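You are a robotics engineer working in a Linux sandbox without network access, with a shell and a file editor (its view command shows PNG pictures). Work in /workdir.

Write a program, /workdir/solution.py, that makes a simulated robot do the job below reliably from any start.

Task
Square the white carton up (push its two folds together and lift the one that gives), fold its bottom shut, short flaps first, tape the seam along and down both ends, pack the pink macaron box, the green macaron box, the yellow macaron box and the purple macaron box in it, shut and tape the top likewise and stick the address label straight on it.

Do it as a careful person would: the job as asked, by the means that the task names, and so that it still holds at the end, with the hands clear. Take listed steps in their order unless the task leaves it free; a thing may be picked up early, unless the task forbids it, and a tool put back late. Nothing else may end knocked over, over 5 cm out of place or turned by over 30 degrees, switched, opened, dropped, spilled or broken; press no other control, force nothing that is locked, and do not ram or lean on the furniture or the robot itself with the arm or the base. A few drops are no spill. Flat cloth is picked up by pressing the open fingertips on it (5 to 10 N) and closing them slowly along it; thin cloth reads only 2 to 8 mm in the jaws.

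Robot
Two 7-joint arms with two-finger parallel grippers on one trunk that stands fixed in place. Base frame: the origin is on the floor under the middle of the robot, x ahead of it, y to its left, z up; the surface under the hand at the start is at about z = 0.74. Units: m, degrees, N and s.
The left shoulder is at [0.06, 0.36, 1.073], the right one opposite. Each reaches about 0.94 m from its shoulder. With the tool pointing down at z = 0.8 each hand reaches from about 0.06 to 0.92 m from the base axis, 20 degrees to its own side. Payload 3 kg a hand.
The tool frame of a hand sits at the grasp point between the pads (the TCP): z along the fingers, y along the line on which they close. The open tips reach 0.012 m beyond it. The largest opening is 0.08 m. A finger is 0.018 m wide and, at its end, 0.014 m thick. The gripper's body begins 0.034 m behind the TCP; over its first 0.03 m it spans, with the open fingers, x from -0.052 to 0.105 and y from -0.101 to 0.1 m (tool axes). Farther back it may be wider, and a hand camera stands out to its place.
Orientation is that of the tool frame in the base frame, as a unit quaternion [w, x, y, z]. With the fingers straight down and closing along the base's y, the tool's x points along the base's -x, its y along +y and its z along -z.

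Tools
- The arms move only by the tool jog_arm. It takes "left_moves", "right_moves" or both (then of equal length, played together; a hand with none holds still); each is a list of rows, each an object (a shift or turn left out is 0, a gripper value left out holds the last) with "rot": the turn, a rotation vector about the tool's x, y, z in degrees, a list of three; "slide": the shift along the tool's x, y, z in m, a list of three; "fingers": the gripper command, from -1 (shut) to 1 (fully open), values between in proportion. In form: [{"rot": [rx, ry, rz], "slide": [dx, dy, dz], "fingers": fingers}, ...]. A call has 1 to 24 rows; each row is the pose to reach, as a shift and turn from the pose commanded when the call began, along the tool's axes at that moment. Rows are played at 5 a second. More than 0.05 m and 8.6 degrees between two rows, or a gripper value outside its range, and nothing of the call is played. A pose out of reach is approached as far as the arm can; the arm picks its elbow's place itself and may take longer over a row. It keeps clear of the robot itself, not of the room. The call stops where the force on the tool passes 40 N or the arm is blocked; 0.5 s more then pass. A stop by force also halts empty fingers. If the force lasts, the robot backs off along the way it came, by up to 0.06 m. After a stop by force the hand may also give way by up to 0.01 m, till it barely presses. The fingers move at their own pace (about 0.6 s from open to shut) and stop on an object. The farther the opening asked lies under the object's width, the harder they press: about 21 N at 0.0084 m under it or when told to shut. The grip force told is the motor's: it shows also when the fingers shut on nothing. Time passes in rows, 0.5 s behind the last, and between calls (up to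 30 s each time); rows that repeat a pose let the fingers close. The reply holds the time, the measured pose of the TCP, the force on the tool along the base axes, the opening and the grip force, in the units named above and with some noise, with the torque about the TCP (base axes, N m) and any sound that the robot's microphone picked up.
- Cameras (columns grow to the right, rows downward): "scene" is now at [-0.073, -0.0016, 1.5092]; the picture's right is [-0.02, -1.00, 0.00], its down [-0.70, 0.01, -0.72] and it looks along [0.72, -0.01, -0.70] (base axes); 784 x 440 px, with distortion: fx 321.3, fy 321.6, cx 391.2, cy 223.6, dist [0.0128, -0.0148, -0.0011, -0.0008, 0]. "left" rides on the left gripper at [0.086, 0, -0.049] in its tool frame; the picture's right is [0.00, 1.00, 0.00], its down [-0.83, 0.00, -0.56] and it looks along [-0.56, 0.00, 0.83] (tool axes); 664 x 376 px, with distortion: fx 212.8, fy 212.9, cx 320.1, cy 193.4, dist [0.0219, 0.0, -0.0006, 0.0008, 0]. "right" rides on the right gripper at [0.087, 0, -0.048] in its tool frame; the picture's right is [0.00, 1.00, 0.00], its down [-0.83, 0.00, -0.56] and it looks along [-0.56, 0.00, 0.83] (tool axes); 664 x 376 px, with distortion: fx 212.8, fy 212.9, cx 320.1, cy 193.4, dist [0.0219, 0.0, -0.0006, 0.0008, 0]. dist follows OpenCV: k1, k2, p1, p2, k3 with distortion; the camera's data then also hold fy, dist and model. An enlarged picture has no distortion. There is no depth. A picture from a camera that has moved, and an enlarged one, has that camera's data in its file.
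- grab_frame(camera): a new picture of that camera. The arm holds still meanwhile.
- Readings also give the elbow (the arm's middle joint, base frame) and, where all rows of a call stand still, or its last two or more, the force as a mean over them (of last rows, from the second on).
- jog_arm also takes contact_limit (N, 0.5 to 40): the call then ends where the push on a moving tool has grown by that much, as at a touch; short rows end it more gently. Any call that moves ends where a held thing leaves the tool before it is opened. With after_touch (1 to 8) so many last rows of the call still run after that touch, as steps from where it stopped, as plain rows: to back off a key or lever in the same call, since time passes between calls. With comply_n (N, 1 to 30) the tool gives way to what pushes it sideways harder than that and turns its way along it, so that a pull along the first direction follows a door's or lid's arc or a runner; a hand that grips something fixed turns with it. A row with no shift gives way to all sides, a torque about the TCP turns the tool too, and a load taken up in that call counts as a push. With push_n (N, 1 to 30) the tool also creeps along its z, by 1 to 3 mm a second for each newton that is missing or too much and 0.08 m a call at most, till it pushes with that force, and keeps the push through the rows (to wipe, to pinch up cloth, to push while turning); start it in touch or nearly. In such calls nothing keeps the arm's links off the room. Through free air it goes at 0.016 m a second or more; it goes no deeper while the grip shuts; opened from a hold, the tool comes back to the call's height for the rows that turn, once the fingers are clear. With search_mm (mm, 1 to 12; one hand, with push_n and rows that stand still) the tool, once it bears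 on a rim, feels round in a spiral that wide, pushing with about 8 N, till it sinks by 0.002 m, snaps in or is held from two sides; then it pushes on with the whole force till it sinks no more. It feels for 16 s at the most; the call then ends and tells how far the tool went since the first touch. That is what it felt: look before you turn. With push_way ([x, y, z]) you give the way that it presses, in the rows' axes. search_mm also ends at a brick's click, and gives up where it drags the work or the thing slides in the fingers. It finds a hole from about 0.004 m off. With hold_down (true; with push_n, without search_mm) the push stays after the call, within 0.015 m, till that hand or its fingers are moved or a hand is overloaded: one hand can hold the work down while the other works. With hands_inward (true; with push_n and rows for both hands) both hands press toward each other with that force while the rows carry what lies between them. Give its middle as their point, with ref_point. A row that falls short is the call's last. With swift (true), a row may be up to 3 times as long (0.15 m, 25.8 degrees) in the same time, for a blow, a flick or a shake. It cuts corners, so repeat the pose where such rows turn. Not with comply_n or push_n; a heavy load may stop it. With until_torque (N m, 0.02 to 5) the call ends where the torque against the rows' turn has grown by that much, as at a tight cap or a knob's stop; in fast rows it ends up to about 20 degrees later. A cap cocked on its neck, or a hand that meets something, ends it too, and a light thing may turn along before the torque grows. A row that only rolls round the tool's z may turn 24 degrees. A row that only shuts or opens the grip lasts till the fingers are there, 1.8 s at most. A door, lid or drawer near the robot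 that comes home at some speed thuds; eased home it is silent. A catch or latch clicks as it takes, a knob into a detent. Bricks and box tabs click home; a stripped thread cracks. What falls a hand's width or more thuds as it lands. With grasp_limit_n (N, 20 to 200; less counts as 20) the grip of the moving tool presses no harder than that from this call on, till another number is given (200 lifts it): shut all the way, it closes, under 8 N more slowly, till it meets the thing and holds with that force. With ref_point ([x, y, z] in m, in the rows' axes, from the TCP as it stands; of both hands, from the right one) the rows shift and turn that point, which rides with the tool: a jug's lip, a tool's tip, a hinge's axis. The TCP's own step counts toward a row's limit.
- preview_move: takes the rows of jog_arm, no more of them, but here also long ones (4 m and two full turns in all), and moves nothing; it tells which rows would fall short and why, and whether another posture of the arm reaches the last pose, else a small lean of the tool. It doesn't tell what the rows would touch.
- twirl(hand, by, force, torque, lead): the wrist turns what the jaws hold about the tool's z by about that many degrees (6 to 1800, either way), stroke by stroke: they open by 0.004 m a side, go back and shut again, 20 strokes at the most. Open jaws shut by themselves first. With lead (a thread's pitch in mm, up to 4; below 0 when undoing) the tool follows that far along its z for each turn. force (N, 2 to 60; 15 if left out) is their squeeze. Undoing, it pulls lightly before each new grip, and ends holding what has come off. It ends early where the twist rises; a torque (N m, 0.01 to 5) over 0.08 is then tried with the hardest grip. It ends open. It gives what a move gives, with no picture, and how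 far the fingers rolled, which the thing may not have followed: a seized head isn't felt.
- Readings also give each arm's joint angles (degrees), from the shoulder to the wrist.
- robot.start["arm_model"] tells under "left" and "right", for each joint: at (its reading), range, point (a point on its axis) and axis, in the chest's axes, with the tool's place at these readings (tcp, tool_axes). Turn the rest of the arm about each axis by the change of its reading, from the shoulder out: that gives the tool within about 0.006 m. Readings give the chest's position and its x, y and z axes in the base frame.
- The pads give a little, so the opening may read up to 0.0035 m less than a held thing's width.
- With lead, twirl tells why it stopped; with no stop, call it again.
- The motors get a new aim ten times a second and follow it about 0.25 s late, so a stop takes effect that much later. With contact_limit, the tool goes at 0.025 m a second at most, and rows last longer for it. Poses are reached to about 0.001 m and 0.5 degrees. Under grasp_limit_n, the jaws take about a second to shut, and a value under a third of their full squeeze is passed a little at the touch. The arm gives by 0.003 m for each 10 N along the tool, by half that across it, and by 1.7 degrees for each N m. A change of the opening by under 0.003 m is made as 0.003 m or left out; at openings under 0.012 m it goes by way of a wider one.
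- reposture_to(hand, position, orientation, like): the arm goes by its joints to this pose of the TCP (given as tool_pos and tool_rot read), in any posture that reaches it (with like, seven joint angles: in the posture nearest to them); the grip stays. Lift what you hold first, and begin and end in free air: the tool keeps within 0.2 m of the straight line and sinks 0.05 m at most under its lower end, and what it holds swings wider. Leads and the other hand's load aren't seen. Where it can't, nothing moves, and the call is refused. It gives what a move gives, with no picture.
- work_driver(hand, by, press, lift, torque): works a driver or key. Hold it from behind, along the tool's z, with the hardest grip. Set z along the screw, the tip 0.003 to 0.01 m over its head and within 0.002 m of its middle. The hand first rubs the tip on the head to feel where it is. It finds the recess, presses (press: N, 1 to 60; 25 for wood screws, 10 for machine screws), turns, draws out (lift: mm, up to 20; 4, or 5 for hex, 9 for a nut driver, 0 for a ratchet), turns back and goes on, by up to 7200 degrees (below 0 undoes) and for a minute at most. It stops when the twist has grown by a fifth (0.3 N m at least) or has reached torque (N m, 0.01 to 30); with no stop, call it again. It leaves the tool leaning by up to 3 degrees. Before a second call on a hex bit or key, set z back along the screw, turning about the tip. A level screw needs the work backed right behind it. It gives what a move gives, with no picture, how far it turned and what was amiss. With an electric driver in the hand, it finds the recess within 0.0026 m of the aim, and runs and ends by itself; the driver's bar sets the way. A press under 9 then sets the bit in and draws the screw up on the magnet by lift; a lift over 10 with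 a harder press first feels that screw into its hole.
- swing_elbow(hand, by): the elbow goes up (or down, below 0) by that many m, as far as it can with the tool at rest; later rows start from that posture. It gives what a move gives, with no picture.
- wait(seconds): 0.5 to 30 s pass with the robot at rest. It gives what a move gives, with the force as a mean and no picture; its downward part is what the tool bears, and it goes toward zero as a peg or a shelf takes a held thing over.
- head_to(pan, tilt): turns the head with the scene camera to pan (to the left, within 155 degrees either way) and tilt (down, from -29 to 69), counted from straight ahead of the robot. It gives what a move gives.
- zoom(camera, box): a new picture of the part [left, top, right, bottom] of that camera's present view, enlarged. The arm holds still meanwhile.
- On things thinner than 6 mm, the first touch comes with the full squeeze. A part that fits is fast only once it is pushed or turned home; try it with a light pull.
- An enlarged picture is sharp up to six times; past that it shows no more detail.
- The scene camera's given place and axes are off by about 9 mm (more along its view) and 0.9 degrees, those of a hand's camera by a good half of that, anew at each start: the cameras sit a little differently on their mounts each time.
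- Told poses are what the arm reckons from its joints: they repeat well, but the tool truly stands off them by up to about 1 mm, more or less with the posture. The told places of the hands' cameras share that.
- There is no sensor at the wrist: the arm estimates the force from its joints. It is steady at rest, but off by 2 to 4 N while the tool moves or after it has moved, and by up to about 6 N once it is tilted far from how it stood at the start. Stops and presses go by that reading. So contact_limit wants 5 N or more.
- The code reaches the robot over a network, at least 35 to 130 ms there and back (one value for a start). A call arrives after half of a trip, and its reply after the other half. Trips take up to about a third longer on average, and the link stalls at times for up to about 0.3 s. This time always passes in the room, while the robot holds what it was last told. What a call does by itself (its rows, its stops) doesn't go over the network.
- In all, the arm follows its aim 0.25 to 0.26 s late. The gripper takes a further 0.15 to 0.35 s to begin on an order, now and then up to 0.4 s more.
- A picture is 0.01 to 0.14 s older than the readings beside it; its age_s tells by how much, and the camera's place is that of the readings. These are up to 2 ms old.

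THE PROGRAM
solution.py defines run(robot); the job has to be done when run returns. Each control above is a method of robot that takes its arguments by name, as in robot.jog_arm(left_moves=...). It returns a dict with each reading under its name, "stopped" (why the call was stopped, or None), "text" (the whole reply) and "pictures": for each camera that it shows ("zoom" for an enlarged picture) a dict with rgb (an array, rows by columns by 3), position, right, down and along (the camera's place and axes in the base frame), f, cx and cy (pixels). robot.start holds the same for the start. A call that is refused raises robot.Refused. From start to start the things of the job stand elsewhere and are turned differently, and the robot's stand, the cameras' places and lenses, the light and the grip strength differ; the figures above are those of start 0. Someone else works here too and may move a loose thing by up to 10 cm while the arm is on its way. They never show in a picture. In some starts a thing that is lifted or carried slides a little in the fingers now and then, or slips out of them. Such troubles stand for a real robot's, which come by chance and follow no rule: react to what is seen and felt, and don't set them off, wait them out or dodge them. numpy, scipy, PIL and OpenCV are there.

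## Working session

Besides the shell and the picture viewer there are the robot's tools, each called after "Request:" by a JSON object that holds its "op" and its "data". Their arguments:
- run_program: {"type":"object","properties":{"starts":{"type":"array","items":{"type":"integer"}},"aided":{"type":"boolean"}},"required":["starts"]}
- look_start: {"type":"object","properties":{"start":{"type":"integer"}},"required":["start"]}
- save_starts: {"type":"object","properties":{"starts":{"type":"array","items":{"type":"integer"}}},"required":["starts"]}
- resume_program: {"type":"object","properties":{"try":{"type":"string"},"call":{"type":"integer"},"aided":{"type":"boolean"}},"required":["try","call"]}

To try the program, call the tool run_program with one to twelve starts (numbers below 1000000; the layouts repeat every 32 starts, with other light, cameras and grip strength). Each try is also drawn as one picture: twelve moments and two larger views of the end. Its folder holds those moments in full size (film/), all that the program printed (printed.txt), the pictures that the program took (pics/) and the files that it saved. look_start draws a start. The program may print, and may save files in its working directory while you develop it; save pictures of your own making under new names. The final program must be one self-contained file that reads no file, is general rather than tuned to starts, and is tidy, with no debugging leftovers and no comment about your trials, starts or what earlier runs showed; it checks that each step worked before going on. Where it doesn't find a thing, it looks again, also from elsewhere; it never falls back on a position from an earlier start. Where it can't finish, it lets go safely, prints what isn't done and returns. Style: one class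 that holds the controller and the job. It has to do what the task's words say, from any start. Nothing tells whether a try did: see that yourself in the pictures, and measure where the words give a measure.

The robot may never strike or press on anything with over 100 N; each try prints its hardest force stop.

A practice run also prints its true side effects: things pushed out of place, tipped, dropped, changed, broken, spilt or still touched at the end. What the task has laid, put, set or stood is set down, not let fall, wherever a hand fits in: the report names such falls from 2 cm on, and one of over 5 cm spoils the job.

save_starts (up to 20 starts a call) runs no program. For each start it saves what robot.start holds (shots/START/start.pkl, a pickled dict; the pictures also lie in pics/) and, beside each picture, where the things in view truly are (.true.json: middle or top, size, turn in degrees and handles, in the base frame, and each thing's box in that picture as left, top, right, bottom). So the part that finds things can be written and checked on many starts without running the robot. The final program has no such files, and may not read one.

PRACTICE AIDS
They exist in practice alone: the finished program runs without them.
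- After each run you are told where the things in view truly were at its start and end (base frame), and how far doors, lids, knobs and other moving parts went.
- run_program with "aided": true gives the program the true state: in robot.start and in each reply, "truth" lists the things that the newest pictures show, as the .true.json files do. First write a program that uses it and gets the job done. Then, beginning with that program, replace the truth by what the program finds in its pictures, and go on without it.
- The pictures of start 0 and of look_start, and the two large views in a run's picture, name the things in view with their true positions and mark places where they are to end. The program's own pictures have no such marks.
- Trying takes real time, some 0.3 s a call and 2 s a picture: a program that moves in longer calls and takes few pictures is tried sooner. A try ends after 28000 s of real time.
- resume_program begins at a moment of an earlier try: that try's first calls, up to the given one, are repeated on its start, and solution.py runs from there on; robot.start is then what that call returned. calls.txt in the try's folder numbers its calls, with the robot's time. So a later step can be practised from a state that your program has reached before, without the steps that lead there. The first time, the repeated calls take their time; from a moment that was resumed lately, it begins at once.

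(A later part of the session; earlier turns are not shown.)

```bash
cd /workdir/dev; sed -n 420,880p job.py
```

```text
        count = int(np.ceil((place[0] - goal[0]) / 0.055))
        run = vec(goal[0] - place[0], 0.0003 * count, goal[1] - place[2]) / count
        for _ in range(count):
            if self.roll_tape(place + run):
                place = place + run
                continue
            self.roll_tape(place + run + (0, 0.008, 0))
            back = vec(min(0.025, END_HINGE - 0.006 - place[0]), 0, 0)
            place = self.tape_stretch(place + back + (0, 0.009, 0), run - back, (0, -1), 8)
        return place

    def round_corner(self, side, angles, tilts):
        """Carries the roller round an end of the seam, clear of it; angle 0 is on the wall and 90 on top."""
        radius = ROLLER_RADIUS + 0.007
        self.roll_tape(*[(side * (END_HINGE + CARD / 2 + radius * cos(angle)), radius * sin(angle) - 0.002 * cos(angle), tilt)
                         for angle, tilt in zip(np.linspace(*angles, 5), np.linspace(*tilts, 5))])

    def lay_strip(self):
        """Lays one strip up the far end, along the seam and down the near end, and cuts it there.

        On the walls the gun points as straight at them as there is room for: a side load on its nose pries the grip open.
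        """
        end, near_tilt = END_HINGE + CARD / 2, -86
        far_tilt = min(np.interp(self.free_depth(self.rim) - self.centre[0], [0.3, 0.337], [45, 60]),
                       np.interp(np.linalg.norm((self.centre - self.shoulder(RIGHT))[:2]), [0.615, 0.67], [60, 45]))
        self.move_one(RIGHT, self.roller_at(end + 0.027, 0.01, far_tilt), self.roller_at(end + 0.023, -TAIL, far_tilt), speed=0.08, spin=30)
        self.tape_wall(1, -TAIL, -0.004, far_tilt)
        self.round_corner(1, (0, 90), (far_tilt, 5))
        place = self.tape_stretch((end - 0.006, ROLLER_RADIUS + 0.007, 3), (-0.04, 0, -4), (0, -1), 8)
        place = self.tape_top(place, (0.03, -5))
        self.hold_beside_seam()
        self.tape_top(place, (0.003 - end, -18))
        self.round_corner(-1, (90, 0), (-20, near_tilt))
        self.cut_tape(self.tape_wall(-1, -0.008, -TAIL, near_tilt)[0])
        self.move_one(RIGHT, self.roller_at(-end - 0.04, -TAIL, -40), self.roller_at(-end - 0.05, 0.04, -20), speed=0.1)

    def cut_tape(self, wall):
        """Rocks the gun forward, with its roller on the near wall, till the blade has gone through the tape."""
        for attempt in range(3):
            if attempt:
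                touch = self.feel_for_carton((wall - 0.008, -TAIL, -52), (1, 0), 1.5 + attempt)
                self.require(touch is not None, 'the roller does not meet the carton')
                wall = touch[0] + 0.002
            for tilt in (-55, -47, -43, -40, -37, -34):
                self.roll_tape((wall - 0.002, -TAIL, tilt))
                if self.heard('snap'):
                    return
        self.require(False, 'the tape was not cut')

    def use_gun(self, particular):
        """Takes the gun to the seam and back. A particular try lays no tape if the gun sits badly in the grip."""
        self.lift_gun()
        self.move_one(RIGHT, self.roller_at(np.interp(self.centre[0], [0.585, 0.635], [END_HINGE, 0.03]), 0.07, 10, -0.15), speed=0.125, spin=38, gently=True)
        self.take_posture(RIGHT, self.aim[RIGHT], TAPING_JOINTS)
        self.move_one(RIGHT, self.roller_at(END_HINGE + 0.027, 0.05, 10), speed=0.125, gently=True)
        if self.allow_for_slip() or not particular:
            self.lay_strip()
        self.move_one(RIGHT, self.roller_at(0, 0.08, 0, -0.12))
        self.put_down(*self.gun_home, 0.25)

    def tidy_gun(self):
        """Sees to it that the gun lies where it was taken from."""
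        for _ in range(4):
            self.find_thing('gun')
            (centre, yaw), (home, level) = self.things['gun'], self.gun_home
            in_place = np.linalg.norm((centre - home)[:2]) < 0.022 and abs(wrap(yaw - azimuth(level[:, 0]))) < 13
            if in_place and not self.gun_is_overturned():
                return
            self.take_gun()
            self.unless_dropped(lambda: (self.lift_gun(), self.put_down(home, level, 0.12)))
            self.park(RIGHT)
        self.require(False, 'the tape gun is not back in its place')

    def tape_seam(self):
        """Tapes the seam shut. If the gun slips out on the way, it is taken up again and the strip begun anew."""
        self.gun_home = None
        for attempt in range(6):
            self.lane = 0.0
            self.hold_seam()
            self.take_gun()
            self.unless_dropped(self.use_gun, attempt < 3)
            self.park()
            shut = self.find_carton(90, 90)
            if shut and self.seam_is_taped():
                return self.tidy_gun()
            self.require(shut or self.find_carton(89, 52) or self.find_carton(90, 70), 'the flaps have come open')
            self.find_thing('gun')
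        self.require(False, 'the tape does not hold the seam')

    # ------------------------------------------------------------------ packing

    def turn_upright(self):
        """Squeezes the long walls between both hands and rolls the carton over on to its taped bottom."""
        def squeezing(level, roll, lean, gap=-0.004):
            poses = []
            for hand in HANDS:
                outward, camera = self.across * SIDE[hand], turn(self.across, roll) @ -Z
                axes = tool_axes(-outward * cos(lean) - camera * sin(lean), camera)
                reach = SIDE_HINGE + CARD / 2 + gap + FINGER * abs(sin(lean))
                poses.append((self.centre + Z * level + outward * reach - axes[:, 2] * TIP, axes, 0.08))
            return poses

        start, carried, finish = RIM_BOTTOM_UP - 0.0865, TABLE + 0.21, TABLE + 0.0875
        self.move_both([squeezing(TABLE + 0.33, 0, -60, 0.1), squeezing(TABLE + 0.26, 0, -38, 0.03), squeezing(start, 0, -38, 0.015)])
        self.move_both([squeezing(start, 0, -38)], speed=0.04)
        self.move_both([squeezing(carried, 0, -20)] + [squeezing(carried, roll, lean) for roll, lean in ((45, -5), (90, 0), (135, 5), (180, 20))]
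                       + [squeezing(finish + 0.015, 180, 25)], speed=0.1)
        self.move_both([squeezing(finish - 0.001, 180, 25)], speed=0.03)
        self.rim = RIM_UPRIGHT
        self.move_both([squeezing(finish, 180, 25, 0.02), squeezing(TABLE + 0.26, 180, 25, 0.05), squeezing(TABLE + 0.3, 90, 0, 0.1)])
        self.park()
        self.require(self.find_carton(0, 0), 'the carton does not stand on its bottom')

    def find_open_carton(self):
        self.require(self.find_carton(-56, -46), 'the carton does not stand with its top spread open')

    def shift_open_carton(self, place):
        """Slides the open carton between fingers that bear on the rims of its long walls from within."""
        def within(lift, angle=4):
            return self.at_flaps('long', angle, False, 10, 0.066, lift - FLAP)

        if np.linalg.norm(place - self.centre) > 0.025:
            self.move_both([within(0.13)])
            self.move_both([within(0), within(0, 0)], speed=0.08)
            self.carry(place, 0, False, 10, 0.066, -FLAP)
            self.move_both([within(0), within(0.13)], speed=0.12)
            self.park()
            self.find_open_carton()

    def spread_top(self):
        self.carry_from_within(self.packing_place())
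        self.spread('long', -88, 3)
        self.move_both(self.circling(90, 60, 30, 10))
        self.reach_inside('short')
        self.spread('short', -100, 4)
        self.move_both(self.circling(10, 35, 60, 90))
        self.park()
        self.find_open_carton()

    @staticmethod
    def box_grasp(depth):
        """Where the hand takes a box, in the box's own frame: near its top, leaning so that the camera rides high."""
        return vec(-0.008, 0, BOX[2] / 2 - depth), leaning(X, -14)

    def shoulder(self, hand):
        return vec(*self.readings['chest position']) + vec(0.06, 0.36 * SIDE[hand], 0)

    def overreach(self, hand, pose):
        """By how much a pose lies beyond what the arm reaches in comfort."""
        return np.linalg.norm(pose[0] - pose[1][:, 2] * 0.21 - self.shoulder(hand)) - 0.79

    def overhang(self, pose):
        """By how much a hand would stand out over the end of the table, towards the wall."""
        return self.table_side - (pose[0] + HAND_CORNERS @ pose[1].T)[:, 1].min()

    def hovering(self, hand, pose, lift):
        """A pose above another, kept off the wall and drawn in towards the shoulder as far as the arm needs."""
        position, axes, opening = pose
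        position = position + Z * lift + Y * max(0, self.overhang(pose))
        back = unit((self.shoulder(hand) - position) * [1, 1, 0])
        return position + back * max(0, self.overreach(hand, (position, axes)) + 0.01), axes, opening

    def hindrance(self, hand, pose, clutter):
        """By how much a grip lies out of reach or too near the wall, or leaves the fingers short of room."""
        room = rectangle_gap(clutter, pose[0], azimuth(pose[1][:, 1]), (pose[2] / 2 + 0.018, 0.012))
        among_things = pose[0][2] < TABLE + BOX[2] + TIP
        return max(0, self.overreach(hand, pose), self.overhang(pose), (0.004 - room) * among_things)

    def box_grip(self, name, centre, yaw, depth=0.002, rolls=(0, -7, 7), like=None):
        """The hand and pose that suit a box at a place on the table best, and what hinders them.

        A roll adds reach, or lifts the hand over the feeder. With like, the grip is to be the same hand's, turned the same way.
        """
        hand = like[0] if like else LEFT if centre[1] > 0.04 else RIGHT
        (point, tool), outward = self.box_grasp(depth), azimuth(centre - self.shoulder(hand)) * SIDE[hand]
        by_feeder, clutter, grips = rectangle_gap(self.feeder(), centre, yaw, (0.06, 0.1)) < 0.01, self.clutter(but=name), []
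        height, tilt = self.fallen.get(name, (0, np.eye(3)))
        for bearing, roll in product(wrap(yaw * SIDE[hand] - 90, 180) + vec(90, -90, 270), rolls):
            box_axes = tilt @ turn(Z, bearing * SIDE[hand]) @ turn(X, roll)
            too_low = by_feeder and roll * ((self.feeder().mean(axis=0) - centre) @ box_axes[:, 1]) <= 0
            unsuited = box_axes[:, 0] @ like[1][1][:, 0] < 0 if like else not -5 < bearing - outward < 215
            for opening in (0.066, 0.059) if abs(roll) < 10 else (0.08,):
                pose = centre + Z * (TABLE + BOX[2] / 2 + height) + box_axes @ point, box_axes @ tool, opening
                hindrance = self.hindrance(hand, pose, clutter) + unsuited
                grips.append((1000 * hindrance + 10 * too_low + 0.2 * abs(roll) + 0.01 * abs(bearing - 110) - opening, pose, hindrance))
        return hand, *min(grips, key=lambda grip: grip[0])[1:]

    def room_to_grip(self, centre, yaw, place, breadth=0.09):
        """The gap between a hand on a box and the spread flaps of a carton at the given place."""
        body = outline(centre, yaw, (breadth, 0.1))
        return min(rectangle_gap(body, place, self.work_yaw, half) for half in ((0.115, 0.15), (0.19, 0.08)))

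    def packing_place(self, leftward=0.0):
        """Where the open carton stands clear of everything and leaves the most room to pick the boxes up."""
        def merit(place):
            rooms = [min(0.03, self.room_to_grip(*self.things[name], place)) for name in self.unpacked]
            footing = rectangle_gap(self.clutter(), place, self.work_yaw, (END_HINGE, SIDE_HINGE))
            return sum(rooms) + 4 * min(footing, 0.025) - 0.05 * np.linalg.norm(place - middle)

        middle = self.work_place(RIM_UPRIGHT)
        return max((vec(middle[0], y, 0) for y in np.arange(middle[1] + leftward, -0.101, -0.01)), key=merit)

    def take_box(self, name, depth=0.002, rolls=(0, -7, 7)):
        """Grips a box and lifts it off the table; tells whether that worked."""
        hand, pose, _ = self.box_grip(name, *self.things[name], depth, rolls)
        sideways = (self.park_pose(hand)[1] + pose[1])[:, 0] + Y * SIDE[hand] * 0.3
        self.move_one(hand, self.hovering(hand, (pose[0], tool_axes(pose[1][:, 2], sideways), pose[2]), 0.27),
                      self.hovering(hand, pose, 0.2), self.hovering(hand, pose, 0.1))
        if not self.has_moved(name, [hand]):
            pose = self.box_grip(name, *self.things[name], depth, rolls, like=(hand, pose))[1]
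            self.move_one(hand, (pose[0] + Z * 0.05, *pose[1:]), may_stop=True)
            self.move_one(hand, pose, contact_limit=10, may_stop=True)
            if self.aim[hand][0][2] > pose[0][2] + 0.006:
                self.snags = [pose[0] + pose[1][:, 1] * side * (pose[2] / 2 + 0.012) for side in (-1, 1)]
            elif self.take_hold(hand, name, self.box_grasp(depth), 25):
                self.snags = []
                self.move_one(hand, self.shifted(hand, Z * 0.03), speed=0.1, may_stop=True)
                if self.still_holds():
                    return True
            self.set_fingers(hand, pose[2])
        self.park(hand)
        return False

    def carry_box(self, name, deliver, *grip):
        """Takes a box and delivers it; tells whether it was gripped and stayed in the fingers."""
        if not self.take_box(name, *grip):
            return False
        hand = self.held['hand']
        self.fallen.pop(name, None)
        delivered = self.unless_dropped(deliver, hand)
        self.park(hand)
        return delivered

    def is_handy(self, name, centre, yaw, place):
        return self.box_grip(name, centre, yaw)[2] < 0.003 and self.room_to_grip(centre, yaw, place) > 0

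    def plan_draw(self, name, hand):
        """The short, free slide that lets a box be gripped: off the wall, a neighbour or the flaps, or into reach."""
        (centre, yaw), clutter = self.things[name], self.clutter(but=name)
        outward = azimuth(centre - self.shoulder(hand))

        def drawback(shift):
            gap = min(rectangle_gap(clutter, centre + shift * part, yaw, BOX[:2] / 2) for part in (0.25, 0.5, 0.75, 1))
            hindrance = self.box_grip(name, centre + shift - unit(shift) * 0.012, yaw, rolls=[0])[2]
            if self.centre is not None:
                hindrance += max(0, 0.015 - self.room_to_grip(centre + shift, yaw, self.centre))
                hindrance += max(0, -self.room_to_grip(centre, azimuth(shift), self.centre, 0.02))
            return hindrance + max(0, -gap, self.table_edge + 0.07 - (centre + shift)[0]) + 0.05 * np.linalg.norm(shift)

        return min((heading(outward + bearing * SIDE[hand]) * distance
                    for bearing, distance in product(range(0, 271, 15), (0.025, 0.04, 0.06, 0.09, 0.12))), key=drawback)

    def draw_box(self, name, hand):
        """Slides a box under the fingertips, which come in from the free side."""
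        shift = self.plan_draw(name, hand)
        forward, height = unit(shift), self.fallen.get(name, [0])[0]

        def fingertips(lift, drawn=0):
            axes, top = leaning(forward, 20), self.things[name][0] + Z * (TABLE + BOX[2] + height + FINGER * sin(20))
            return self.hovering(hand, (top + shift * drawn - forward * 0.008 - axes[:, 2] * TIP, axes, 0.012), lift)

        bearings = np.linspace(90, wrap(azimuth(forward) * SIDE[hand] - 135) + 135, 4)[1:3]
        turning = [(self.park_pose(hand)[0], leaning(heading(bearing * SIDE[hand]), 0)) for bearing in bearings]
        self.move_one(hand, *turning, fingertips(0.2, 1), fingertips(0.06, 1))
        self.move_one(hand, fingertips(0.012, 1), fingertips(0.012), speed=0.1)
        self.move_one(hand, fingertips(-0.002), speed=0.03)
        self.move_one(hand, fingertips(-0.002, 1), speed=0.04)
        self.move_one(hand, fingertips(0.05, 1), fingertips(0.2, 1), *turning[::-1])
        self.park(hand)

    def bring_box_near(self, name, place):
        """Moves a box that lies too far off, or in the way of the flaps, to a free spot."""
        centre, yaw = self.things[name]
        side = SIDE[self.box_grip(name, centre, yaw)[0]]
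        clutter = self.clutter(but=name)
        spots = [vec(x, y * side, 0) for x in np.arange(self.table_edge + 0.09, 0.8, 0.02) for y in np.arange(0.24, 0.5, 0.02)]
        spots = [spot for spot in spots if self.is_handy(name, spot - Y * 0.01, yaw, place) and self.room_to_grip(spot, yaw, place) > 0.02]
        self.require(spots, f'there is no free spot for the {name} box')
        spot = max(spots, key=lambda spot: min(0.045, rectangle_gap(clutter, spot, yaw, BOX[:2] / 2)) - 0.02 * np.linalg.norm(spot - centre))

        def deliver(hand):
            self.move_one(hand, self.hovering(hand, self.shifted(hand, 0), 0.07), speed=0.12)
            self.put_down(spot + Z * (TABLE + BOX[2] / 2), self.held['home'][1], 0.1)

        if self.carry_box(name, deliver, *REACHING_GRIP):
            self.things[name] = spot, yaw

    def make_handy(self, name, place):
        """Sees to it that a box lies where a hand can take it to a carton at the given place."""
        for _ in range(6):
            if self.is_handy(name, *self.things[name], place):
                return
            hand, pose, hindrance = self.box_grip(name, *self.things[name], *REACHING_GRIP)
            clear_of_flaps = self.centre is None or self.room_to_grip(*self.things[name], self.centre) > 0
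            only_in_the_way = self.room_to_grip(*self.things[name], place) <= 0
            only_far = self.overreach(hand, self.box_grip(name, *self.things[name])[1]) > 0.003
            if hindrance < 0.003 and clear_of_flaps and (only_in_the_way or only_far):
                self.bring_box_near(name, place)
            else:
                self.draw_box(name, hand)
            if self.centre is not None:
                self.find_open_carton()
            self.find_thing(name)
        self.require(False, f'the {name} box lies where it cannot be gripped')

    def lower_into_carton(self, hand, slot, roll):
        """Sets the held box across the carton, and nudges its neighbour up on the way.

        The hand rolls so that its body dips inside and clears the end wall.
        """
        def inside(lift, short=0.0):
            outward = self.along * np.sign(slot)
            rolled = turn(np.cross(outward, Z), roll)
            low_edge = self.on_carton(slot, 0, TABLE + 2 * CARD + 0.004 + lift) - outward * (BOX[1] / 2 + short)
            return self.holding(low_edge + rolled @ (outward * BOX[1] + Z * BOX[2]) / 2, rolled @ turn(Z, self.yaw + 90 * SIDE[hand]))

        self.move_one(hand, self.hovering(hand, self.shifted(hand, 0), inside(0.21)[0][2] - self.aim[hand][0][2]))
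        for attempt, short in enumerate((0.014, 0.024, 0.006)):
            if attempt:
                self.move_one(hand, inside(0.21, short), (self.park_pose(hand)[0], self.aim[hand][1]))
                self.find_open_carton()
            self.move_one(hand, inside(0.21, short))
            self.allow_for_slip()
            self.move_one(hand, inside(0.15, short), speed=0.12)
            self.move_one(hand, inside(0.02, short), inside(0.02), inside(0), contact_limit=8, may_stop=True)
            self.require(self.still_holds(), 'a box slipped out of the fingers')
            if self.aim[hand][0][2] < inside(0.014)[0][2]:
                break
        self.require(self.aim[hand][0][2] < inside(0.055)[0][2], 'a box does not go into the carton')
        self.release(BOX[1] + 0.009, 0.025)

    def free_from_flaps(self, name):
        """Takes the carton aside for as long as it takes to move a box that has come to lie by its flaps."""
        place = self.centre
        self.shift_open_carton(self.packing_place(leftward=0.12))
        self.find_thing(name)
        self.make_handy(name, place)
        self.shift_open_carton(place)

    def pack_box(self, name, slot, roll):
        for _ in range(6):
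            if self.room_to_grip(*self.things[name], self.centre) <= 0:
                self.free_from_flaps(name)
            self.make_handy(name, self.centre)
            self.carry_box(name, lambda hand: self.lower_into_carton(hand, slot, roll))
            self.find_open_carton()
            if self.box_is_inside(name):
                return self.unpacked.remove(name)
            self.find_thing(name)
        self.require(False, f'the {name} box is not in the carton')

    def pack(self):
        self.spread_top()
        for name, (slot, roll) in zip(BOXES, ((0.088, 25), (-0.088, 25), (0.04, 19), (-0.04, 16))):
            self.pack_box(name, slot, roll)

    # ------------------------------------------------------------------ label

    @staticmethod
    def pinching(hinge, forward, slope, opening=None):
        """The left hand's pose with a corner of the pads on the label's near third, which slopes up from its hinge."""
        to_hinge, left = forward * cos(slope) - Z * sin(slope), np.cross(Z, forward)
        axes = tool_axes(to_hinge * cos(50) - left * sin(50), -left * cos(50) - to_hinge * sin(50))
        return hinge - to_hinge * 0.037, axes, opening

    def take_label(self):
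        """Pinches the end of the label that stands out over the feeder and peels it off."""
        for _ in range(4):
            centre, yaw = self.things['label']
            forward = heading(yaw)
            hinge = centre - forward * LABEL_LENGTH / 6 + Z * (LABEL_LEVEL - 0.001)
            self.move_one(LEFT, (hinge - forward * 0.1 + Z * 0.25, leaning(-forward, 0), 0.05),
                          self.pinching(hinge - forward * 0.06 + Z * 0.15, forward, 45))
            if self.has_moved('label', [LEFT], ['scene', RIGHT]):
                continue
            self.move_one(LEFT, self.pinching(hinge - forward * 0.04, forward, 32), speed=0.12)
            self.move_one(LEFT, self.pinching(hinge, forward, 32), speed=0.05)
            self.set_fingers(LEFT, 0, hold=0.6, grasp_limit_n=200)
            self.move_one(LEFT, self.pinching(hinge - forward * 0.07 + Z * 0.1, forward, 40), speed=0.04)
            self.move_one(LEFT, self.shifted(LEFT, Z * 0.06))
            if not self.sight('label', ['scene', RIGHT], 0.6):
                return
            self.set_fingers(LEFT, 0.05)
        self.require(False, 'the label did not come off the feeder')

    def pressing(self, along, across, lift):
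        """The right hand's pose with its shut fingertips on the carton's top."""
        axes = leaning(-self.across, 35)
        return self.on_carton(along, across, self.rim + CARD / 2 + FINGER * sin(35) + lift) - axes[:, 2] * TIP, axes, 0.0

    def stick_label(self):
        """Lays the label far end first on the left half of the top, and presses it down from there."""
        third, top, lane = LABEL_LENGTH / 3, self.rim + CARD / 2, LABEL_WIDTH / 2 - 0.003
        self.take_label()
        shown = self.on_carton(0, 0.12, top + 0.13)
        self.move_one(LEFT, self.pinching(shown - self.along * 0.015 + Z * 0.005, self.along, 15))
        twist = self.find_stripe(self.views_of(shown, (0.1, 0.1), ['scene', RIGHT], shown[2] + 0.03), shown - Z * 0.004, 30)
        self.require(twist is not None, 'the label is not in the fingers')
        far_end, forward = self.on_carton(LABEL_LENGTH / 2, lane, top), heading(self.yaw - twist)

        def laying(rise, slope, lift=0.0):
            return self.pinching(far_end + 2 * third * (Z * sin(rise) - self.along * cos(rise)) + Z * lift, forward, slope)

        self.move_one(LEFT, laying(50, 40, 0.03))
        self.move_one(LEFT, laying(50, 40, -0.001), speed=0.04)
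        self.move_one(LEFT, laying(35, 45), laying(20, 55), laying(10, 62), laying(3, 66), speed=0.04, spin=15)
        self.move_one(RIGHT, self.pressing(third, -0.08, 0.1), self.pressing(third, lane - 0.015, 0.015))
        self.move_one(RIGHT, self.pressing(third, lane - 0.015, -0.003), speed=0.03)
        self.set_fingers(LEFT, 0.02, hold=0.4)
        self.move_one(LEFT, self.shifted(LEFT, Z * 0.015 - self.along * 0.045), speed=0.025)
        self.move_one(LEFT, self.shifted(LEFT, Z * 0.1 + self.across * 0.1))
        self.park(LEFT)
        for along in (0, -third):
            self.move_one(RIGHT, self.shifted(RIGHT, Z * 0.025), self.pressing(along, lane, 0.022), speed=0.1)
            self.move_one(RIGHT, self.pressing(along, lane, -0.003), speed=0.04, hold=0.4)
        self.move_one(RIGHT, self.shifted(RIGHT, Z * 0.03), speed=0.05)
        self.park()
        self.require(self.find_carton(90, 90), 'the parcel is not to be seen')
        twist = self.find_stripe(self.carton_views, self.on_carton(0, lane, top), 0)
        self.require(twist is not None and abs(twist) < 8, 'the label does not lie straight on the carton')

    # ------------------------------------------------------------------ the whole job

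    def let_go(self):
        """Leaves off safely: what is held goes back to its place and the hands go clear."""
        try:
            if self.still_holds():
                hand = self.held['hand']
                home = self.held['home']
                self.move_one(hand, self.shifted(hand, Z * 0.12 - X * 0.02), speed=0.05, may_stop=True)
                self.move_one(hand, (self.park_pose(hand)[0] + X * 0.05 + Z * 0.04, self.aim[hand][1]), speed=0.1, may_stop=True)
                if self.still_holds():
                    self.unless_dropped(self.put_down, *home, 0.25)
            self.park()
        except Exception as trouble:
            print('The hands could not go clear:', trouble)

    def steps(self):
        return [('square the carton up', self.square_up), ('fold its bottom shut', self.fold_bottom),
                ('tape the bottom', self.tape_seam), ('turn the carton upright', self.turn_upright),
                ('pack the boxes', self.pack), ('fold the top shut', self.fold_top),
                ('tape the top', self.tape_seam), ('stick the label on', self.stick_label)]

    def run(self):
        steps = self.steps()
        for index, (_, step) in enumerate(steps):
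            try:
                step()
            except Exception as trouble:
                self.let_go()
                print(f'Stopped because {trouble}. Not done:', '; '.join(name for name, _ in steps[index:]))
                return
        print('The carton is packed, taped and labelled.')


def run(robot):
    Packer(robot).run()
```

```bash
cd /workdir/dev; cat find.py
```

```text
    def locate(self, look, views, guess, reach, spread=()):
        """The state of a thing within reach of a guess, and the share of its outline that the pictures bear out."""
        model, colour, yaws, fill = look
        state = self.search(model, colour, guess, views, grid(*reach, 0.01), yaws, 0.012, fill)
        state = self.search(model, colour, state, views, grid(0.02, 0.02, 0.004), state[2] + np.arange(-9, 10, 3), 0.005, fill)
        return self.fit(model, colour, state, vec(0.02, 0.02, 10, *spread), views, (0.01, 0.006, 0.003, 0.002))

    def views_of(self, centre, reach, cameras, top=TABLE + 0.08):
        ring = outline(centre * [1, 1, 0], 0, reach)
        return [self.picture(camera, np.vstack([ring + Z * TABLE, ring + Z * top])) for camera in cameras]

    # ------------------------------------------------------------------ finding things

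    @staticmethod
    def lookout(hand, x, y, height, bearing):
        return vec(x, y, TABLE + height), leaning(heading(bearing * SIDE[hand]), 0), 0.08

    def idle_hands(self):
        return [hand for hand in HANDS if np.linalg.norm(self.aim[hand][0] - self.park_pose(hand)[0]) < 0.02 and self.opening(hand) > 0.07]

    def note_thing(self, name, state):
        self.things[name] = vec(*state[:2], 0), state[2]
        if name in self.fallen:
            centre, axes, _ = box_solid(state)[0]
            self.fallen[name] = centre[2] - TABLE - BOX[2] / 2, axes @ turn(Z, -state[2])

    def look_for(self, name, views, guess, reach):
        """A loose thing's state, and the share of it that shows. Once fallen, a box may lie askew on something and the gun on its back."""
        flat, share = self.locate(LOOKS[name], views, guess, reach)
        if name not in self.fallen or share > 0.85:
            return flat, share
        if name == 'gun':
            turned, overturned = (self.locate((model, 'red', range(-180, 180, 10), 0), views, guess, reach)
                                  for model in (gun_solid, overturned_gun_solid))
            return (vec(*overturned[0], 0, 0, 180), overturned[1]) if overturned[1] > turned[1] else turned
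        to_eye = views[-1]['position'] - vec(*flat[:2], TABLE + BOX[2] / 2)
        guesses = [vec(*(flat[:2] + to_eye[:2] / to_eye[2] * lift), flat[2], lift, pitch, 0) for lift, pitch in ((0.025, -20), (0.025, 20), (0.045, 0))]
        askew = max((self.fit(box_solid, name, guess, vec(0.02, 0.02, 10, 0.015, 12, 10), views, (0.02, 0.012, 0.006, 0.003, 0.002))
                     for guess in guesses), key=lambda find: find[1])
        return askew if askew[1] > share + 0.1 and askew[0][3] > 0.004 else (flat, share)

    def scan_table(self, names):
        """Searches the whole table for things: from the head and with the parked hands, from several places if need be."""
        hands, finds = self.idle_hands(), {name: [] for name in names}
        for x, y, bearing, least in ((0.55, 0.38, 160, 0.55), (0.68, 0.3, 100, 0.45), (0.62, 0.4, 60, 0.28)):
            views = {hand: self.views_of(vec(0.68, 0.33 * SIDE[hand], 0), (0.27, 0.38), ['scene']) for hand in HANDS}
            if hands:
                self.move(**{hand: [self.lookout(hand, x, y * SIDE[hand], 0.38, bearing)] for hand in hands})
                for hand in hands:
                    views[hand].append(self.picture(hand))
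                self.park(*hands)
            for name in list(finds):
                finds[name] += [self.look_for(name, views[hand], vec(0.68, lane * SIDE[hand], 0), (0.25, 0.17))
                                for hand in HANDS for lane in (0.16, 0.48)]
                state, share = max(finds[name], key=lambda find: find[1])
                if share > least:
                    self.note_thing(name, state)
                    del finds[name]
            if not finds:
                return
        self.require(False, 'these things are not to be seen: ' + ', '.join(finds))

    def sight(self, name, cameras, least):
        """Looks for a thing round its last place, and notes where it is if enough of it shows."""
        centre = self.things[name][0]
        views = self.views_of(centre, (0.22, 0.3) if name == 'flat' else (0.2, 0.2), cameras)
        state, share = self.look_for(name, views, centre, (0.12, 0.12))
        if share > least:
            self.note_thing(name, state)
        return share > least

    def find_thing(self, name, least=0.6):
        if not self.sight(name, ['scene'], least):
            self.scan_table([name])

    def has_moved(self, name, hands, cameras=None):
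        """Looks at a thing once more just before the hands go down to it."""
        centre, yaw = self.things[name]
        if not self.sight(name, cameras or hands, 0.38):
            self.park(*hands)
            self.scan_table([name])
            return True
        return np.linalg.norm(self.things[name][0] - centre) > 0.015 or abs(wrap(self.things[name][1] - yaw, 180)) > 8

    def calibrate(self):
        """Learns how the three cameras truly sit, from views of the flat carton; tells whether these agree."""
        def model(state):
            self.corrections = dict(zip(CAMERAS, state[3:].reshape(3, 6)))
            return flat_solid(state)

        self.corrections, self.things['flat'] = dict.fromkeys(CAMERAS, np.zeros(6)), (vec(0.65, 0, 0), 0)
        self.find_thing('flat', 0.4)
        centre, yaw = self.things['flat']
        views = self.views_of(centre, (0.2, 0.25), CAMERAS)
        for ahead, aside, height, bearing in ((0.055, 0.2, 0.33, 40), (-0.13, 0.15, 0.33, 160), (-0.03, 0.13, 0.15, 110)):
            self.move(**{hand: [self.lookout(hand, centre[0] + ahead, centre[1] + aside * SIDE[hand], height, bearing)] for hand in HANDS})
            views += self.views_of(centre, (0.2, 0.25), HANDS)
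        self.park()
        spread = np.concatenate([(0.05, 0.05, 10), np.repeat([0.007, 0.7, 0.004, 0.4, 0.004, 0.4], 3)])
        state, share = self.fit(model, 'white', vec(*centre[:2], yaw, *np.zeros(18)), spread, views, (0.025, 0.015, 0.008, 0.004, 0.002, 0.002))
        self.note_thing('flat', state)
        return share > 0.6 and not self.has_moved('flat', HANDS, ['scene'])

    def measure_table(self):
        """Notes where the table's top begins, and where it ends on the right."""
        view, = self.views_of(vec(0.65, -0.3, 0), (0.35, 0.55), ['scene'])
        depths, sides = np.arange(0.28, 0.7, 0.004), np.arange(-0.85, -0.4, 0.004)
        points = np.array([[(x, y, TABLE) for y in np.arange(-0.45, 0.2, 0.01)] for x in depths])
        brightness = np.nan_to_num(sample(view['tones'], self.project(view, points))[..., 2], nan=9)
        lights_up = np.quantile(brightness[4:] - brightness[:-4], 0.4, axis=1) > 0.15
        self.require(lights_up.any(), 'the table is not to be seen')
        self.table_edge = depths[4:][lights_up].min() + 0.004
        points = np.array([[(self.table_edge + x, y, TABLE) for x in np.arange(0.04, 0.5, 0.01)] for y in sides])
        wooden = self.colour_at(view, 'wood', points).mean(axis=1) > 0.35
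        self.require(wooden.any(), 'the end of the table is not to be seen')
        self.table_side = sides[wooden].min()

    def measure_depth(self):
        """Notes how far back the middle of the table is bare."""
        view, = self.views_of(vec(0.8, 0, 0), (0.2, 0.2), ['scene'])
        depths = np.arange(0.7, 1, 0.004)
        points = np.array([[(x, y, TABLE) for y in np.arange(-0.12, 0.16, 0.01)] for x in depths])
        self.table_back = depths[self.colour_at(view, 'wood', points).mean(axis=1) > 0.75].max(initial=self.table_edge + 0.4)

    def survey(self):
        self.park()
        self.call('head_to', pan=0, tilt=47)
        self.note_mount('scene', self.call('grab_frame', camera='scene')['pictures']['scene'])
        self.require(any(self.calibrate() for _ in range(3)), 'the cameras do not agree on the flat carton')
        self.measure_table()
        self.measure_depth()
        self.scan_table(['gun', 'label', *BOXES])

    def sight_carton(self, flaps):
        """The state of the standing carton, if enough of it shows from where the cameras are."""
        look = lambda state: carton_solid(state, self.rim), 'white', self.yaw + np.arange(-24, 25, 8), 0
        self.carton_views = self.views_of(self.centre, (0.22, 0.22), CAMERAS, self.rim + FLAP)
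        finds = [self.locate(look, self.carton_views, vec(*self.centre[:2], self.yaw, 0, *flaps), (reach, reach), (3, 10, 10, 10, 10))
                 for reach in (0.02, 0.12)]
        state, share = max(finds, key=lambda find: find[1])
        return state if share > 0.38 else None

    def find_carton(self, short, long):
        """Finds the standing carton; tells whether it is there with its short and long flaps at about these angles."""
        flaps, hands = vec(short, short, long, long), self.idle_hands()
        state = self.sight_carton(flaps)
        for ahead, bearing in ((0.04, 60), (-0.08, 130)):
            if state is None and hands:
                x, y, _ = self.centre
                self.move(**{hand: [self.lookout(hand, x + ahead, y + 0.26 * SIDE[hand], 0.38, bearing)] for hand in hands})
                state = self.sight_carton(flaps)
                self.park(*hands)
        if state is None:
            return False
        self.centre, self.yaw = vec(*state[:2], 0), state[2]
        return np.abs(state[4:] - flaps).max() < 22

    def colour_share(self, views, colour, points):
        return np.max([self.colour_at(view, colour, np.array(points)) for view in views], axis=0).mean()

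    def seam_is_taped(self):
        top = [self.on_carton(along, across, self.rim + CARD / 2) for along in np.linspace(-0.1, 0.1, 21) for across in (-0.01, 0.01)]
        end = [self.on_carton(-END_HINGE - CARD / 2, across, self.rim - down) for down in (0.012, 0.02, 0.028) for across in (-0.01, 0.01)]
        return all(self.colour_share(self.carton_views, 'tape', points) > 0.7 for points in (top, end))

    def box_is_inside(self, name):
        lids = [self.on_carton(along, across, TABLE + 2 * CARD + BOX[2]) for along, across, _ in grid(LENGTH / 2, WIDTH / 2, 0.003)]
        return self.colour_share(self.carton_views, name, lids) > 0.025

    def find_stripe(self, views, place, slope):
        """The yaw, against the carton's, of a label near a place, judged by its red stripe; None if it does not show."""
        def stripe(state):
            return [(vec(state[0], state[1], state[3]), turn(Z, state[2]) @ turn(Y, state[4]), vec(*STRIPE, 0) / 2)]

        look = stripe, 'red', self.yaw + np.arange(-40, 41, 8), 0.008
        state, share = self.locate(look, views, vec(*place[:2], 0, place[2], slope), (0.06, 0.06), (0.004, 5))
        return state[2] - self.yaw if share > 0.25 else None

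    # ------------------------------------------------------------------ holding things

    def take_hold(self, hand, name, grasp, squeeze):
        """Shuts the fingers on a box or the gun's handle, with the hand at a grasp (point, axes) in the thing's own frame."""
        middle, size = (HANDLE_MIDDLE, HANDLE) if name == 'gun' else (np.zeros(3), BOX)
        self.set_fingers(hand, 0, grasp_limit_n=squeeze)
        if abs(self.opening(hand) - size[1]) > 0.011:
            return False
        (position, axes), (point, tool) = self.aim[hand], grasp
        level = turn(Z, azimuth(axes @ tool.T @ X))
        self.held = dict(hand=hand, name=name, pose=(-tool.T @ point, tool.T), home=(position - level @ point, level),
                         middle=middle, size=size)
        state, share = self.seen_in_fingers()
        self.held['misjudged'] = np.clip(state, -SURE_WITHIN, SURE_WITHIN) * (share > 0.4)
        return True

    def seen_in_fingers(self):
        """The held thing's shift and turn in the tool frame, as the hand's camera shows them, and the share of it that shows."""
        held = self.held
        (position, axes), views = self.measured(held['hand']), [self.picture(held['hand'])]

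        def block(state):
            centre, own_axes = displaced(held['pose'], state)
            return [(position + axes @ (centre + own_axes @ held['middle']), axes @ own_axes, held['size'] / 2)]

        return max((self.fit(block, LOOKS[held['name']][1], vec(0, 0, 0, 0, pitch, 0), vec(1e-5, 0.002, 0.01, 1, 10, 1), views,
                             (0.012, 0.008, 0.005, 0.003, 0.002, 0.001)) for pitch in (0, -16, 16)), key=lambda find: find[1])

    def still_holds(self):
        if self.held and self.opening(self.held['hand']) < self.held['size'][1] / 2:
            self.held = None
        return self.held is not None

    def allow_for_slip(self):
        """Follows the held thing if it has slid or swung between the pads; tells whether it still sits nearly as it did."""
        self.require(self.still_holds(), 'a held thing slipped out of the fingers')
        state, share = self.seen_in_fingers()
        slip = (state - self.held['misjudged']) * (SURE_WITHIN > 0)
        if share > 0.4 and (np.abs(slip) > 0.7 * SURE_WITHIN).any():
            self.held['pose'] = displaced(self.held['pose'], slip)
        return share > 0.4 and (np.abs(slip) <= 2.5 * SURE_WITHIN).all()

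    def unless_dropped(self, work, *arguments):
        """Does work with a thing in the hand; tells whether it stayed there till it was let go."""
        name, hand = self.held['name'], self.held['hand']
        try:
            work(*arguments)
        except RuntimeError:
            if self.still_holds():
                raise
            self.things[name], self.fallen[name] = (self.aim[hand][0] * [1, 1, 0], self.things[name][1]), (0, np.eye(3))
            return False
        return True

    def holding(self, centre, own_axes):
        """The hand's pose that puts the held thing at a pose."""
        offset, axes_in_tool = self.held['pose']
        axes = own_axes @ axes_in_tool.T
        return centre - axes @ offset, axes, None

    def release(self, opening, back):
        hand = self.held['hand']
        self.set_fingers(hand, opening, hold=0.4)
        self.held = None
        self.move_one(hand, self.shifted(hand, -back * self.aim[hand][1][:, 2]), speed=0.06)

    def put_down(self, centre, own_axes, lift):
        """Carries the held thing over a place on the table, and lowers it till it stands."""
        hand = self.held['hand']
        self.move_one(hand, *(self.hovering(hand, self.holding(centre, own_axes), height) for height in (lift, 0.09)),
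                      speed=0.14, spin=35, gently=True)
        self.allow_for_slip()
        self.move_one(hand, self.holding(centre + Z * 0.035, own_axes), speed=0.05)
        standing = self.holding(centre - Z * 0.002, own_axes)
        for _ in range(3):
            self.move_one(hand, standing, contact_limit=8, may_stop=True)
            self.require(self.still_holds(), 'a held thing slipped out of the fingers')
            if self.aim[hand][0][2] < standing[0][2] + 0.008:
                break
        self.release(self.held['size'][1] + 0.03, 0.05)
```

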